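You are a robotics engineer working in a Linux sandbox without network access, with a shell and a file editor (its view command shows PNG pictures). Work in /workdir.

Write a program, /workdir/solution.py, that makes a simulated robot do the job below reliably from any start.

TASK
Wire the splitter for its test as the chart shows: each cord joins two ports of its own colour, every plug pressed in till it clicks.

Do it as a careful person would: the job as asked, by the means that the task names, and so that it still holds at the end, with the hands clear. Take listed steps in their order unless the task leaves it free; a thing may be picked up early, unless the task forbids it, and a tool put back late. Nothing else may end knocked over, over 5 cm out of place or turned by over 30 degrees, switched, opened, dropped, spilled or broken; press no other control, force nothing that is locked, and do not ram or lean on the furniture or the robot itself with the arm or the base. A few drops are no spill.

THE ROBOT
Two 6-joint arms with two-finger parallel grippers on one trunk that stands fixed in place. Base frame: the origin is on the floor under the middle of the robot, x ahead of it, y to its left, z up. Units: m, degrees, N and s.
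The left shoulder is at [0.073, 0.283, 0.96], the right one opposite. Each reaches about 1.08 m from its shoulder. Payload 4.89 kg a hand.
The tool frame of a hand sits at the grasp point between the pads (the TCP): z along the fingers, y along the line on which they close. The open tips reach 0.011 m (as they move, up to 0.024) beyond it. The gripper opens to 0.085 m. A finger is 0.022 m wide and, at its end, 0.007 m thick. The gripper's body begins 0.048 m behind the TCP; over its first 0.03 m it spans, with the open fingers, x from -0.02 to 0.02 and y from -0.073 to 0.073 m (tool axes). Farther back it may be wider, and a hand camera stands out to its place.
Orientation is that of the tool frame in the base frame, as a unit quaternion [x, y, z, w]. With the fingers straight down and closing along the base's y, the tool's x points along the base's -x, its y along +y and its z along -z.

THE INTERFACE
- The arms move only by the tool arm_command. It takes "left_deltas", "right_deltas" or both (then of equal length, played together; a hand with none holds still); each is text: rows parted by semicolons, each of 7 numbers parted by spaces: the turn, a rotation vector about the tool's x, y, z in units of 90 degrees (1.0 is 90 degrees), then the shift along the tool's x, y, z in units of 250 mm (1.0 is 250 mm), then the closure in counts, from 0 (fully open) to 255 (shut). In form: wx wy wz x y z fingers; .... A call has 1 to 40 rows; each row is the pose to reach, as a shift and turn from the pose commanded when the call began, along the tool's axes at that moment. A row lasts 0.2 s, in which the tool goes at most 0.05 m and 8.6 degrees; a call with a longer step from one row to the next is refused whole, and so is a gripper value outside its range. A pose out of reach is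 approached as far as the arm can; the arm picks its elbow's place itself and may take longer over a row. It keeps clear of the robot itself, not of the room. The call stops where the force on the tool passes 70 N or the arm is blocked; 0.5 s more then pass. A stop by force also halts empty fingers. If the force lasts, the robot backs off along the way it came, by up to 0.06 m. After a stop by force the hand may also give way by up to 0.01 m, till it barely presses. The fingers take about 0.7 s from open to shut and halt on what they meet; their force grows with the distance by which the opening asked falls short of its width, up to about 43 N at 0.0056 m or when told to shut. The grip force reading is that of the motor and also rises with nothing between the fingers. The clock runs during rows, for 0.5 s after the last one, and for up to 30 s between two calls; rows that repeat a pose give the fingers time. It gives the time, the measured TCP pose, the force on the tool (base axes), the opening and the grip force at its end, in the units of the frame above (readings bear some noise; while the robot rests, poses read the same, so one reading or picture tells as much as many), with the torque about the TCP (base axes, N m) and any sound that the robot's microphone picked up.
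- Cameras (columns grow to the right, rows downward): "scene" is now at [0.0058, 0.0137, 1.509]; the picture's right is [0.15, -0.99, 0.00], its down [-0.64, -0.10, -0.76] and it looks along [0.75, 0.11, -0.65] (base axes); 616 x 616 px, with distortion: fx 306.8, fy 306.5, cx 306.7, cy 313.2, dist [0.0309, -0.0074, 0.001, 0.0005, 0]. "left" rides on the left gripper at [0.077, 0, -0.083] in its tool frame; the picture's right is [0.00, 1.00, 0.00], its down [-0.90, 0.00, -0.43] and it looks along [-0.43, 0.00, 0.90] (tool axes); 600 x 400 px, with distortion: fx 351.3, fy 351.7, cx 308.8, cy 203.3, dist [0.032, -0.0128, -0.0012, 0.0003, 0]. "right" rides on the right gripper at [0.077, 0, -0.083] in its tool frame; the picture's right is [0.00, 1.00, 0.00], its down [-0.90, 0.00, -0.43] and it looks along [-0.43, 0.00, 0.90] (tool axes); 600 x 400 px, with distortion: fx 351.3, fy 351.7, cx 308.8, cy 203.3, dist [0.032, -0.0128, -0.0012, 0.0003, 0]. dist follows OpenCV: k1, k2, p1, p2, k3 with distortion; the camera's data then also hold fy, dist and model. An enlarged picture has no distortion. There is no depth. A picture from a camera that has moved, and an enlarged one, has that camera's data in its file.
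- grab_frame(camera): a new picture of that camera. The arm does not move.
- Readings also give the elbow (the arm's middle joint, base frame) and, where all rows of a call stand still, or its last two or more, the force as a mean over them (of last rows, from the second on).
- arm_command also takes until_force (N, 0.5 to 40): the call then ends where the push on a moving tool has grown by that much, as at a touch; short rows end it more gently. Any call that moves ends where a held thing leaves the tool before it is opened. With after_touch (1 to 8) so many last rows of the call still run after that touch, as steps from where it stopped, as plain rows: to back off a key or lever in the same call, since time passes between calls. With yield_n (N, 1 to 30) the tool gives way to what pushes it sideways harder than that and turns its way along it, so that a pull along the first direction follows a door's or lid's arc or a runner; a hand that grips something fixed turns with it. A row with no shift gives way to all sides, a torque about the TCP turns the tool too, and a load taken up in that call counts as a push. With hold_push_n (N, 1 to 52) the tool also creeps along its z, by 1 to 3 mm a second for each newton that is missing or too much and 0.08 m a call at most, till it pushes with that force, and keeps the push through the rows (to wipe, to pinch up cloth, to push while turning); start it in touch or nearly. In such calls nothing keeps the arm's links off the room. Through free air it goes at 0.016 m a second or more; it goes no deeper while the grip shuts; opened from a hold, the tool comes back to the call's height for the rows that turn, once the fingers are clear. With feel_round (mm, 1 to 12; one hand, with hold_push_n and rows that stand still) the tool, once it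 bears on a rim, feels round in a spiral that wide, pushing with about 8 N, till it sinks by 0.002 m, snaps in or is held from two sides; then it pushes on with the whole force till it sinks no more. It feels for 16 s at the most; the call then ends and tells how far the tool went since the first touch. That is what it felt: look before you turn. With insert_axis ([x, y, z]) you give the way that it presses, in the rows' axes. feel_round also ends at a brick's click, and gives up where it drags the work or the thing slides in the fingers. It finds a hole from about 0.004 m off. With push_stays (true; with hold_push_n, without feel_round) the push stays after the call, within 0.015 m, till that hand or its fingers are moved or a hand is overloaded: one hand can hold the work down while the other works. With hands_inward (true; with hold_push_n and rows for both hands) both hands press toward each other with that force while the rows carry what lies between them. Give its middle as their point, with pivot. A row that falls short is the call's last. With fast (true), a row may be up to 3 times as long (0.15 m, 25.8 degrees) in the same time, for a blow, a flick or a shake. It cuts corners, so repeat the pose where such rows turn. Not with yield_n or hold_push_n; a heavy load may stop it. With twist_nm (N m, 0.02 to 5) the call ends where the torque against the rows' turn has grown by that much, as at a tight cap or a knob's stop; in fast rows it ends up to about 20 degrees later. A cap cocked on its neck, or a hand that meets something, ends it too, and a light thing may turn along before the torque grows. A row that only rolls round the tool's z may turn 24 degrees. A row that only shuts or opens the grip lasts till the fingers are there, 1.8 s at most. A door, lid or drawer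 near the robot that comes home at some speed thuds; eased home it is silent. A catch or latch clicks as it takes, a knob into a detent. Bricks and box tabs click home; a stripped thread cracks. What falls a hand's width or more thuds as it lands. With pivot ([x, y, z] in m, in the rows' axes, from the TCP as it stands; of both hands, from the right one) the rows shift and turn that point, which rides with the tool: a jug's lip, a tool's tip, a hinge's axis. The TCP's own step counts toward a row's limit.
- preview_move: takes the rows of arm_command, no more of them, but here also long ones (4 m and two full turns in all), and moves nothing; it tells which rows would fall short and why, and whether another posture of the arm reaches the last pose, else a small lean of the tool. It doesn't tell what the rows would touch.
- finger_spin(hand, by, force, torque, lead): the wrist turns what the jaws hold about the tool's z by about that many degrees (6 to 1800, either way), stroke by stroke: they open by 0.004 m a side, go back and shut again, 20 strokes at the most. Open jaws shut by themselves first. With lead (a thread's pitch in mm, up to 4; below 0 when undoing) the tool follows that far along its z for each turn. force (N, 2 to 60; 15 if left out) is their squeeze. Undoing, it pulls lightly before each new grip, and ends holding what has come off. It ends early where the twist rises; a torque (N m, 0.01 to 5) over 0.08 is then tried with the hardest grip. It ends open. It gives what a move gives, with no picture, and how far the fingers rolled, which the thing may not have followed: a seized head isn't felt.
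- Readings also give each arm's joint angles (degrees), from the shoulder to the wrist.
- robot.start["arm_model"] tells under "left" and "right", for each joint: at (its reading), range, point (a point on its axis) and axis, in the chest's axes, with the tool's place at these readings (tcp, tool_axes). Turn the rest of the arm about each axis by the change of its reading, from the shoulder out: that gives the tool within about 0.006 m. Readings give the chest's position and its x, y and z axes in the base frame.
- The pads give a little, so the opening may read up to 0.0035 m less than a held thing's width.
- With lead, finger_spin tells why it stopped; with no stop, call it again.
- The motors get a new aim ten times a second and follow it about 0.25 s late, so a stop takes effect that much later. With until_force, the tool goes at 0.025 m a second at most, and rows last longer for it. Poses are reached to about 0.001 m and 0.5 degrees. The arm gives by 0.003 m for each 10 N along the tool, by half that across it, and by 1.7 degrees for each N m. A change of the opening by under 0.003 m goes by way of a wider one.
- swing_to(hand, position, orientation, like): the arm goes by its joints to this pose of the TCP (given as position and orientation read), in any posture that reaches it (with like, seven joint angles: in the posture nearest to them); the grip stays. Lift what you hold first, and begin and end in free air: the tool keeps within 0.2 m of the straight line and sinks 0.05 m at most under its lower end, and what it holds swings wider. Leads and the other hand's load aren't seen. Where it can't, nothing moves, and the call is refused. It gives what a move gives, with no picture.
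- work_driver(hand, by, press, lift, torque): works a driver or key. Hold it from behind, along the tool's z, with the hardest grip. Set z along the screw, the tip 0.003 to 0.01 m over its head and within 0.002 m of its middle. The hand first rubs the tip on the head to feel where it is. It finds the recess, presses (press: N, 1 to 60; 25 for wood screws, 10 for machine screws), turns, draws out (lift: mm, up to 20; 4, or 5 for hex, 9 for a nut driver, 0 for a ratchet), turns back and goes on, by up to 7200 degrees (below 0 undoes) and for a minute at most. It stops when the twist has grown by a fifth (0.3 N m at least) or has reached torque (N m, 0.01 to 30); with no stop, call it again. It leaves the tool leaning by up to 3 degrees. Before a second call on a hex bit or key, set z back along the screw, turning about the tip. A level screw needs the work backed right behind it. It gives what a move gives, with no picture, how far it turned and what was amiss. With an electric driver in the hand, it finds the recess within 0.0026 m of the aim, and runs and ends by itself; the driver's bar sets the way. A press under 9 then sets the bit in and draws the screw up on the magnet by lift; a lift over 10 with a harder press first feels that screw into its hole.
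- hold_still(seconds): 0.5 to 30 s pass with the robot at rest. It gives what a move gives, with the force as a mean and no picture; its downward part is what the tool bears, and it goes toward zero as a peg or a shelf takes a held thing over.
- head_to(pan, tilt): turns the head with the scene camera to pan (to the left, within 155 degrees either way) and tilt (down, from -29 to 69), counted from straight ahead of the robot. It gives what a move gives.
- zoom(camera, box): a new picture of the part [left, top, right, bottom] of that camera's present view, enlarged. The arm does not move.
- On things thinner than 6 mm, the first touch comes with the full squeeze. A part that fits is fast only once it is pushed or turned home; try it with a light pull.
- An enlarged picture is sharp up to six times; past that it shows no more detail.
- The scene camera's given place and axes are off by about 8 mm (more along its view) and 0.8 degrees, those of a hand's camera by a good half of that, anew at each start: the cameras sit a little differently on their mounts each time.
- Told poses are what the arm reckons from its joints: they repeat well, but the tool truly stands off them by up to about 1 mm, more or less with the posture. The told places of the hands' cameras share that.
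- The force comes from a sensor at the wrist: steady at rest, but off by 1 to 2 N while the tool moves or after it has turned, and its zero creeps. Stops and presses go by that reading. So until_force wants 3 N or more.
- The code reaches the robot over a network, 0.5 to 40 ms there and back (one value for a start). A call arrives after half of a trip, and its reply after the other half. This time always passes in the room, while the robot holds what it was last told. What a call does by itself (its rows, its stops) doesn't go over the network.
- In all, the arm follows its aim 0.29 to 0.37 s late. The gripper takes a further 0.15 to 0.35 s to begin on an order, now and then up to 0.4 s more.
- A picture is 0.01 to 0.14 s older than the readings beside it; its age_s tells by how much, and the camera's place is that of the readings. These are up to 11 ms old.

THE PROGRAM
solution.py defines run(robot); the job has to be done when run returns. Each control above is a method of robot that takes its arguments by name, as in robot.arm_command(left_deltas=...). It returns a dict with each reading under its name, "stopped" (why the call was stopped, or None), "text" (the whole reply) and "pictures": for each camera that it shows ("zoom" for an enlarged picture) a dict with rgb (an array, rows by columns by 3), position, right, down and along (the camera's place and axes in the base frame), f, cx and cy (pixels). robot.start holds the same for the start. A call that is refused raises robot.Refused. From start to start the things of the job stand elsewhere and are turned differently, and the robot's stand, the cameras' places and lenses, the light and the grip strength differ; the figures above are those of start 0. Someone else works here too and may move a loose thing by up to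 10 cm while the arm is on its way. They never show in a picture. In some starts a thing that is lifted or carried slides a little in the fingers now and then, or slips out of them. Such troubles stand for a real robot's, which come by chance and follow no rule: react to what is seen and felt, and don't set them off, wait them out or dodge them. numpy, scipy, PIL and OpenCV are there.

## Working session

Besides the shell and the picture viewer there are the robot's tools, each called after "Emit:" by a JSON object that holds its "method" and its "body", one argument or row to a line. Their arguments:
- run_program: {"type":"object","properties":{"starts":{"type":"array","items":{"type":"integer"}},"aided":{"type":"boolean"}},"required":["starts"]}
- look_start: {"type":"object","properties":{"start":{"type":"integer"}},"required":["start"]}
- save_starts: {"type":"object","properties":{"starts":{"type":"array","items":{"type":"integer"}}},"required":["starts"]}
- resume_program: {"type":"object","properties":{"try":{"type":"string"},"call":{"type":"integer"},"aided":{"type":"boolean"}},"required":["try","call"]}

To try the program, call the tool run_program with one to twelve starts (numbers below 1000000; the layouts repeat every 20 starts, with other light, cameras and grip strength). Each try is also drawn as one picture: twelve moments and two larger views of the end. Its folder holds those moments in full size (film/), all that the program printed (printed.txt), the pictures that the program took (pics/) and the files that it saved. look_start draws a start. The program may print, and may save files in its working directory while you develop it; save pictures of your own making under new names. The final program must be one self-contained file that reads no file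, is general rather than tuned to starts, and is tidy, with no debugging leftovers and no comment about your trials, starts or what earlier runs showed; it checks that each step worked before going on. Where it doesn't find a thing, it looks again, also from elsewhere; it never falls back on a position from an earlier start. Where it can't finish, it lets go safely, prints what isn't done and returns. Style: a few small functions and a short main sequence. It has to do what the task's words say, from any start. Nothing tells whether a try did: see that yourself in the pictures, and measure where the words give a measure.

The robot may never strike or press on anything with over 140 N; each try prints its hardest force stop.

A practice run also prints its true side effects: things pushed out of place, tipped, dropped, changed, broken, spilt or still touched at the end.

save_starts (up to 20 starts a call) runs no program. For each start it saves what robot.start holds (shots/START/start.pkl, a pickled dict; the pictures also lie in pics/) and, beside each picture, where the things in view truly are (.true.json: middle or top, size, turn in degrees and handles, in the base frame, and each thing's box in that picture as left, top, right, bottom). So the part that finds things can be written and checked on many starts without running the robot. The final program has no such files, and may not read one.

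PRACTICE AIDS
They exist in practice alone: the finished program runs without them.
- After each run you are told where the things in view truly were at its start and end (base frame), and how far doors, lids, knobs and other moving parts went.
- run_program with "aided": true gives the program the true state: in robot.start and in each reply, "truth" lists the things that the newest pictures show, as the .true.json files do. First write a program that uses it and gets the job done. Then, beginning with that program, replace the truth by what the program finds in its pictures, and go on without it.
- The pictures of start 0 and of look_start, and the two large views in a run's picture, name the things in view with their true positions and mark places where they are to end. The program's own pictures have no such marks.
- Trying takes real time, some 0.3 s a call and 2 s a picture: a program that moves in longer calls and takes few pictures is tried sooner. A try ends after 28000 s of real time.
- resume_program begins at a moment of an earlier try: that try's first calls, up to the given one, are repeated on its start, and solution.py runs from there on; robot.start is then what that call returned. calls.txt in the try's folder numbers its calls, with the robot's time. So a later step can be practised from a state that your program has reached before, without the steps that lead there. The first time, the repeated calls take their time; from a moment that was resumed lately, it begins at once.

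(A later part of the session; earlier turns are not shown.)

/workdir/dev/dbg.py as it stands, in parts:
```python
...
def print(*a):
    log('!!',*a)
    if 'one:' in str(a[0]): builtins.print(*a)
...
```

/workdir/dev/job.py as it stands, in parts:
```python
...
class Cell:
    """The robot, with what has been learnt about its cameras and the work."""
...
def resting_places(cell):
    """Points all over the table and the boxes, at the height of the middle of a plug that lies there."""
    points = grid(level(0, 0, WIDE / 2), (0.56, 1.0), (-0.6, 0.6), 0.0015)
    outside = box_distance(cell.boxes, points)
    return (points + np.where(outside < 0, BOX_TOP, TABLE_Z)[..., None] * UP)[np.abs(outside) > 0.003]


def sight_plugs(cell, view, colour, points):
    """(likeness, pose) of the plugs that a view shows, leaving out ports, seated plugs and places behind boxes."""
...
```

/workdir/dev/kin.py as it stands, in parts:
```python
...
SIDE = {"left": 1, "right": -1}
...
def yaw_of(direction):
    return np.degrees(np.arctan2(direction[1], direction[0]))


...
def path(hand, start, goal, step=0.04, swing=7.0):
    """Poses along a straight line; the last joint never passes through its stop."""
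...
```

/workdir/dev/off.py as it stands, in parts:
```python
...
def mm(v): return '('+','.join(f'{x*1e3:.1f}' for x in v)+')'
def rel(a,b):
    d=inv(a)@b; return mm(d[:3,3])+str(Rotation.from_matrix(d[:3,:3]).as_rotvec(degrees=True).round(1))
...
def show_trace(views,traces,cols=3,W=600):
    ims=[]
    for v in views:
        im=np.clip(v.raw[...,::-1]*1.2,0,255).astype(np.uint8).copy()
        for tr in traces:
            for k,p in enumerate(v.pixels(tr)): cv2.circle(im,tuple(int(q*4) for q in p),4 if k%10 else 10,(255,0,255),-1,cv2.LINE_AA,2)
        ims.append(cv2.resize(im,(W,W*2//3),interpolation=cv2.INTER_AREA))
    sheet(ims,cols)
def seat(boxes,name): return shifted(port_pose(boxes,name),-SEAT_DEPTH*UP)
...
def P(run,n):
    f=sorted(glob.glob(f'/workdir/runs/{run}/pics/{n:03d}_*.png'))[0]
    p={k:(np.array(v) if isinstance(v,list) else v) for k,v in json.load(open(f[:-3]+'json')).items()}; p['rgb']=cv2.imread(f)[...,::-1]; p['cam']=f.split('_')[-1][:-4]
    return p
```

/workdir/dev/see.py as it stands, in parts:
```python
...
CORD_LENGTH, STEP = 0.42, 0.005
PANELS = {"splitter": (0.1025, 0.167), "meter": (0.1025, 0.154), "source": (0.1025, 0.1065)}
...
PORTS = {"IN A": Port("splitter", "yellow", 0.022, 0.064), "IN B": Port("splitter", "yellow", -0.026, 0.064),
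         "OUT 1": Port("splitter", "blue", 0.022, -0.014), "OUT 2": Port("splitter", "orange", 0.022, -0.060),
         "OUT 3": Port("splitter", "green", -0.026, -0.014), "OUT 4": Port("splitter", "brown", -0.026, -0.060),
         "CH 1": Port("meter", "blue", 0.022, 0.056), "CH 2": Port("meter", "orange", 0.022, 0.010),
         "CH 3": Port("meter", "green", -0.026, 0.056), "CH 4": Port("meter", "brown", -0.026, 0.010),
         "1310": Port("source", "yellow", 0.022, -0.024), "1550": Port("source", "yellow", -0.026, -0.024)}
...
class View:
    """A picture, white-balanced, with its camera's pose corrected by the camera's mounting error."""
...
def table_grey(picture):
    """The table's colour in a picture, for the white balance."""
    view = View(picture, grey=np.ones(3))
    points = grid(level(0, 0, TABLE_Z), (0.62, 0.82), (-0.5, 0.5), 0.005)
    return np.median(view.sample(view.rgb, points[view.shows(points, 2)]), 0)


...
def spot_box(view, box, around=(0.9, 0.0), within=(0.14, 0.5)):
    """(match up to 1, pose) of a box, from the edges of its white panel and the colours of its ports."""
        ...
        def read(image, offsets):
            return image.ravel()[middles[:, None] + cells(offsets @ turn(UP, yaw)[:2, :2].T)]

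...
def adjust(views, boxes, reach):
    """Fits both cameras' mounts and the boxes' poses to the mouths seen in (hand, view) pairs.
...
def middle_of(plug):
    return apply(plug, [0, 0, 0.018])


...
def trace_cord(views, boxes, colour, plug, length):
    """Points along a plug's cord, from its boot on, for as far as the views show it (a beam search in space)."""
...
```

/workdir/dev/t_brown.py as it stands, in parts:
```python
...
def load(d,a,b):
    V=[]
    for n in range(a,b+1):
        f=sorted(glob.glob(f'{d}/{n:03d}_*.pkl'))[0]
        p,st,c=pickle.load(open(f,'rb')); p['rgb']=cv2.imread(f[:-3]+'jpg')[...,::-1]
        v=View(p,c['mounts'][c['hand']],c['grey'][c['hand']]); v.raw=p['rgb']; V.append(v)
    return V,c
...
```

View /tmp/m.png

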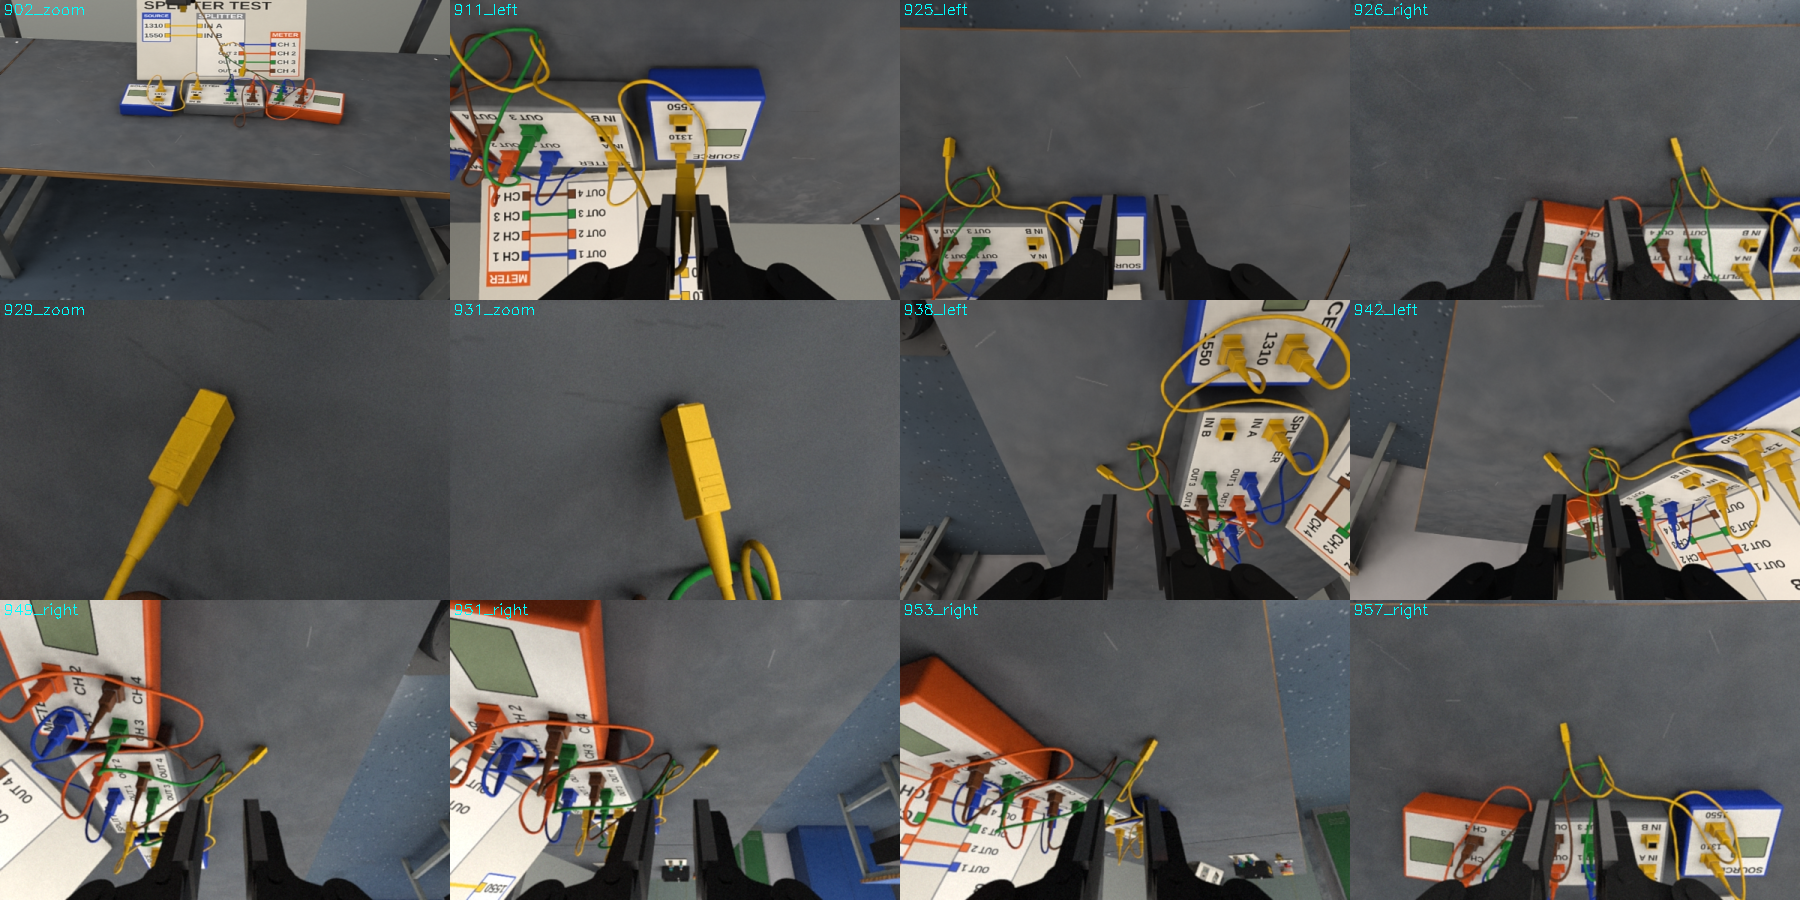

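```bash
cd /workdir; cat >> dev/off.py <<'E'
def calib(run):
    import os
    f=f'/workdir/runs/{run}/calib.pkl'
    if os.path.exists(f): return pickle.load(open(f,'rb'))
    ns=sorted(int(x.split('/')[-1].split('_')[0]) for x in glob.glob(f'/workdir/runs/{run}/pics/*t.png')); ns=[n for n in ns if 0<n<=28]
    ps=[P(run,n) for n in ns]; grey={p['cam']:table_grey(p) for p in ps[:2]}
    boxes={b:max((spot_box(View(p,grey=grey[p['cam']]),b) for p in ps[2:4]),key=lambda f:f[0])[1] for b in PANELS}; mounts=dict.fromkeys(SIDE,np.eye(4))
    for reach in (.012,.004,.002): mounts,boxes,seen=adjust([(p['cam'],View(p,mounts[p['cam']],grey[p['cam']])) for p in ps[2:]],boxes,reach)
    c=dict(mounts=mounts,boxes=boxes,grey=grey,chart=np.median([T[0,3] for T in boxes.values()])+.073); pickle.dump(c,open(f,'wb')); return c
def V(run,n,hand=None):
    c=calib(run); p=P(run,n); h=hand or p['cam']; v=View(p,c['mounts'][h],c['grey'][h]); v.raw=p['rgb']; return v
E
python3 - <<'E'
exec(open('/workdir/dev/off.py').read())
run='025_start90'; c=calib(run); B=c['boxes']
m,T=spot_box(V(run,957),'meter',B['meter'][:2,3],(.05,.05)); print(m,rel(B['meter'],T)); B['meter']=T; pickle.dump(c,open(f'/workdir/runs/{run}/calib.pkl','wb'))
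views=[V(run,n) for n in (962,964,966,968,970,973,975,977,979)]
tr=trace_cord(views,B,'yellow',seat(B,'1550'),CORD_LENGTH+.035); print(len(tr)*5,tr[::8].round(3).tolist())
cell=Cell.__new__(Cell); cell.boxes=B; cell.seated=set(PORTS)-{'IN B'}
for n in (925,926): print([(round(float(s),2),mm(middle_of(p)),round(yaw_of(p[:3,2]))) for s,p in sight_plugs(cell,V(run,n),'yellow',resting_places(cell))])
show_trace([views[k] for k in (0,2,4,5,7,8)],[tr],3,500)
E
```

```text
0.35656765 (-17.7,11.5,-1.9)[  0.    0.  -10.5]
195 [[0.852, 0.13, 0.84], [0.851, 0.159, 0.862], [0.854, 0.188, 0.886], [0.842, 0.215, 0.909], [0.82, 0.242, 0.928]]
[(0.96, '(745.3,-70.2,745.0)', -18), (0.84, '(953.5,64.5,745.0)', 180), (0.79, '(815.8,-19.4,745.0)', 156), (0.7, '(790.4,-17.2,745.0)', 12), (0.66, '(835.0,-14.5,745.0)', 60), (0.66, '(833.6,-34.3,745.0)', 126), (0.65, '(821.5,-85.9,745.0)', -174), (0.64, '(833.0,-74.7,745.0)', -138), (0.64, '(841.0,90.5,745.0)', 60), (0.62, '(772.3,-79.2,745.0)', -18), (0.62, '(873.7,78.9,745.0)', 36), (0.55, '(801.0,-88.1,745.0)', 6), (0.51, '(745.5,-61.1,745.0)', 6)]
[(0.95, '(746.7,-55.4,745.0)', 24), (0.89, '(788.2,-5.1,745.0)', 36), (0.81, '(828.3,-12.9,745.0)', -144), (0.77, '(845.7,75.6,745.0)', -102), (0.76, '(932.6,128.2,745.0)', -168), (0.76, '(819.0,16.0,745.0)', -150), (0.73, '(835.7,38.3,745.0)', 72), (0.65, '(800.8,-30.1,745.0)', -156), (0.64, '(772.2,-43.4,745.0)', 24), (0.61, '(1001.7,148.6,745.0)', 24), (0.53, '(841.0,14.5,745.0)', -30), (0.5, '(953.6,134.2,745.0)', -168)]
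```

View /tmp/m.png

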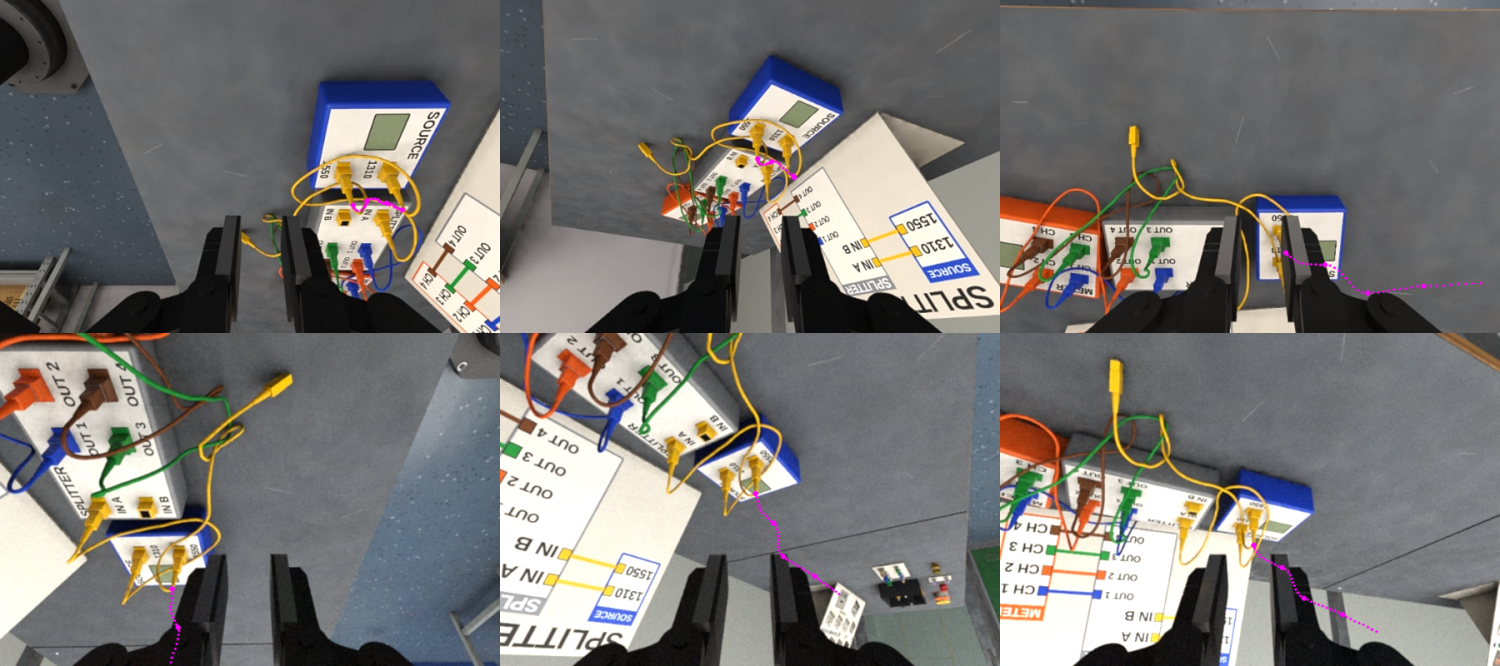

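```bash
cd /workdir && wc -l dev/*.py solution.py && cat dev/build.sh && cat dev/kin.py
```

```text
    20 dev/ba0.py
    34 dev/base.py
   159 dev/dbg.py
    62 dev/dry.py
    14 dev/e1.py
    25 dev/e2.py
    37 dev/e3.py
    42 dev/e4.py
    14 dev/e5.py
    11 dev/e6.py
    21 dev/e7.py
    10 dev/e8.py
   918 dev/job.py
   486 dev/job_v1.py
   746 dev/job_v2.py
   804 dev/job_v3.py
   862 dev/job_v4.py
   868 dev/job_v5.py
   875 dev/job_v6.py
   908 dev/job_v7.py
   918 dev/job_v8.py
   160 dev/kin.py
   140 dev/kin_v1.py
   149 dev/kin_v3.py
   150 dev/kin_v4.py
   160 dev/kin_v8.py
     6 dev/load.py
    14 dev/mo.py
    12 dev/mont.py
    11 dev/mp.py
    58 dev/off.py
    69 dev/rig.py
   438 dev/see.py
   314 dev/see_v1.py
   367 dev/see_v2.py
   370 dev/see_v3.py
   422 dev/see_v4.py
   422 dev/see_v5.py
   434 dev/see_v6.py
   438 dev/see_v8.py
  1520 dev/solution_v8.py
    20 dev/sum.py
    26 dev/t_aim.py
    11 dev/t_box.py
    39 dev/t_brown.py
    27 dev/t_col.py
    37 dev/t_dim.py
    31 dev/t_fit.py
     9 dev/t_h.py
    12 dev/t_hi.py
    37 dev/t_hold.py
    24 dev/t_hold2.py
    23 dev/t_id.py
    24 dev/t_kin.py
    12 dev/t_land.py
    10 dev/t_lay.py
    17 dev/t_len.py
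    23 dev/t_port.py
    17 dev/t_seat.py
    48 dev/t_sv.py
    11 dev/t_tr.py
    39 dev/tri.py
  1520 solution.py
 15505 total
#!/bin/bash
# usage: build.sh final | [ONLY-list] [RESUME-state]
cd /workdir
{ cat dev/kin.py; echo; echo; cat dev/see.py; echo; echo; cat dev/job.py
if [ "$1" != final ]; then echo "ONLY=[$1]; RESUME='$2'"; cat dev/dbg.py; fi; } > solution.py
python3 -c "import ast;ast.parse(open('solution.py').read())" && wc -l solution.py
"""Wires the splitter for its test: twelve plugs, each pressed into its port till it clicks.

The hand cameras measure the boxes and their own mounts from the ports. Then, port by port, one hand takes a plug
from the table and passes it to the other, which presses it in. Poses are 4 x 4 matrices in the base frame; a
plug's frame sits at the tip of its nose, with z toward its cord.
"""
import itertools
from collections import namedtuple

import cv2
import numpy as np
from numpy.linalg import inv, norm
from scipy import ndimage
from scipy.optimize import least_squares
from scipy.spatial.transform import Rotation

# Geometry and the arms

UP = np.array([0.0, 0.0, 1.0])
SIDE = {"left": 1, "right": -1}
OTHER = {"left": "right", "right": "left"}
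UPPER_ARM, FOREARM, WRIST_OFFSET, WRIST_LINK, HAND_LENGTH = 0.425, 0.392, 0.134, 0.100, 0.242
JOINT_LOW = np.array([-120, -60, 12, -60, 22, -170])
JOINT_HIGH = np.array([120, 105, 155, 250, 158, 170])
CAMERA_AT = np.array([0.077, 0.0, -0.083])
CAMERA_TILT = 25.5
TIP = 0.024  # how far the fingertips reach beyond the TCP


def unit(v):
    v = np.asarray(v, float)
    return v / norm(v)


def turn(axis, degrees):
    return Rotation.from_rotvec(unit(axis) * np.radians(degrees)).as_matrix()


def heading(degrees):
    angle = np.radians(degrees)
    return np.stack([np.cos(angle), np.sin(angle), 0 * angle], -1)


def yaw_of(direction):
    return np.degrees(np.arctan2(direction[1], direction[0]))


def frame(p, z, x):
    """Pose at p with the given z axis and its x axis as near to x as can be."""
    z = unit(z)
    x = unit(x - z * (x @ z))
    pose = np.eye(4)
    pose[:3] = np.c_[x, np.cross(z, x), z, p]
    return pose


def shifted(pose, by):
    pose = pose.copy()
    pose[:3, 3] += by
    return pose


def backed(pose, distance):
    return shifted(pose, -distance * pose[:3, 2])


def swung(pose, point, axis, degrees):
    """The pose turned about an axis through a point."""
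    motion = np.eye(4)
    motion[:3, :3] = turn(axis, degrees)
    return shifted(motion @ shifted(pose, -point), point)


def apply(pose, points):
    return np.asarray(points) @ pose[:3, :3].T + pose[:3, 3]


def angle_between(a, b):
    return np.degrees(Rotation.from_matrix(a[:3, :3].T @ b[:3, :3]).magnitude())


def solve_arm(hand, pose):
    """Joint angles and the arm's corner points for a tool pose; None out of reach."""
    side, x, z = SIDE[hand], pose[:3, 0], pose[:3, 2]
    base = np.array([0.06, 0.42 * side, 0.96])
    wrist = pose[:3, 3] - HAND_LENGTH * z
    d = wrist - base
    yaw = np.arctan2(d[1], d[0]) + side * np.arcsin(WRIST_OFFSET / np.hypot(d[0], d[1]))
    ahead, across = heading(np.degrees(yaw)), heading(np.degrees(yaw) + 90)
    link = unit(np.cross(z, across))
    knuckle = wrist - WRIST_LINK * link
    r, h = (knuckle - base) @ ahead, knuckle[2] - base[2]
    bend = (r * r + h * h - UPPER_ARM ** 2 - FOREARM ** 2) / (2 * UPPER_ARM * FOREARM)
    if abs(bend) > 1:
        return None
    bend = np.arccos(bend)
    lift = np.arctan2(r, h) - np.arctan2(FOREARM * np.sin(bend), UPPER_ARM + FOREARM * np.cos(bend))
    joints = np.degrees([-side * yaw, lift, bend, lift + bend + np.arctan2(link[2], link @ ahead),
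                         np.arccos(-side * z @ across), side * np.arctan2(np.cross(link, x) @ z, -link @ x)])
    elbow = base + UPPER_ARM * (np.sin(lift) * ahead + np.cos(lift) * UP)
    inward = -side * WRIST_OFFSET * across
    return joints, np.array([base + inward, elbow + inward, elbow, base + r * ahead + h * UP, knuckle, wrist])


def joint_margin(hand, pose):
    """Degrees between the arm's joints and their nearest stop; negative out of reach."""
    arm = solve_arm(hand, pose)
    return -99.0 if arm is None else min((arm[0] - JOINT_LOW).min(), (JOINT_HIGH - arm[0]).min())


def path(hand, start, goal, step=0.04, swing=7.0):
    """Poses along a straight line; the last joint never passes through its stop."""
    arms = solve_arm(hand, start), solve_arm(hand, goal)
    if arms[0] is None or arms[1] is None:
        return None
    rolls = arms[0][0][5], arms[1][0][5]
    z0, z1 = start[:3, 2], goal[:3, 2]
    count = int(max(1, np.ceil(norm(goal[:3, 3] - start[:3, 3]) / step),
                    np.ceil(angle_between(start, goal) / swing)))
    while True:
        poses = [start]
        for t in np.arange(1, count) / count:
            pose = frame((1 - t) * start[:3, 3] + t * goal[:3, 3], (1 - t) * z0 + t * z1, np.array([0.3, 0.5, 0.1]))
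            arm = solve_arm(hand, pose)
            if arm is None:
                return None
            roll = (1 - t) * rolls[0] + t * rolls[1]
            pose[:3, :3] = turn(pose[:3, 2], SIDE[hand] * (arm[0][5] - roll)) @ pose[:3, :3]
            poses.append(pose)
        poses.append(goal)
        worst = max(angle_between(a, b) for a, b in zip(poses, poses[1:]))
        if worst <= swing + 0.5:
            return poses[1:]
        if count > 150:
            return None
        count = int(np.ceil(count * worst / swing))


FINGER_BALLS = np.array([[x, side * y, z, 0.0035] for x in (-0.0075, 0, 0.0075) for side in (1, -1)
                         for y, z in ((0.0125, 0.0205), (0.016, 0.009), (0.018, -0.004), (0.0185, -0.017))])
HAND_BALLS = np.array([[0, side * y, z, r] for side in (1, -1) for y, z, r in (
    (0.027, -0.032, 0.014), (0.041, -0.052, 0.014), (0.053, -0.072, 0.014), (0.02, -0.08, 0.025))] + [
    (0, 0, -0.12, 0.042), (0, 0, -0.16, 0.04), (0, 0, -0.2, 0.045), (0, 0, -0.25, 0.06),
    (-0.042, 0, -0.105, 0.026), (0.08, 0, -0.101, 0.023), (0.052, 0, -0.117, 0.018)])
LINK_SHARES = np.vstack([np.linspace(np.eye(6)[k], np.eye(6)[k + 1], count) for k, count in enumerate((5, 2, 8, 3, 2))])
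LINK_RADII = np.repeat([0.085, 0.062], [7, 13])


def placed_balls(pose, balls):
    return np.c_[apply(pose, balls[:, :3]), balls[:, 3]]


def arm_balls(hand, pose):
    """Spheres (x, y, z, radius) that cover the arm and the hand without its fingers."""
    return np.vstack([placed_balls(pose, HAND_BALLS), np.c_[LINK_SHARES @ solve_arm(hand, pose)[1], LINK_RADII]])


def gap(a, b):
    """The least distance between two sets of spheres."""
    return (norm(a[:, None, :3] - b[None, :, :3], axis=2) - a[:, None, 3] - b[None, :, 3]).min()
```

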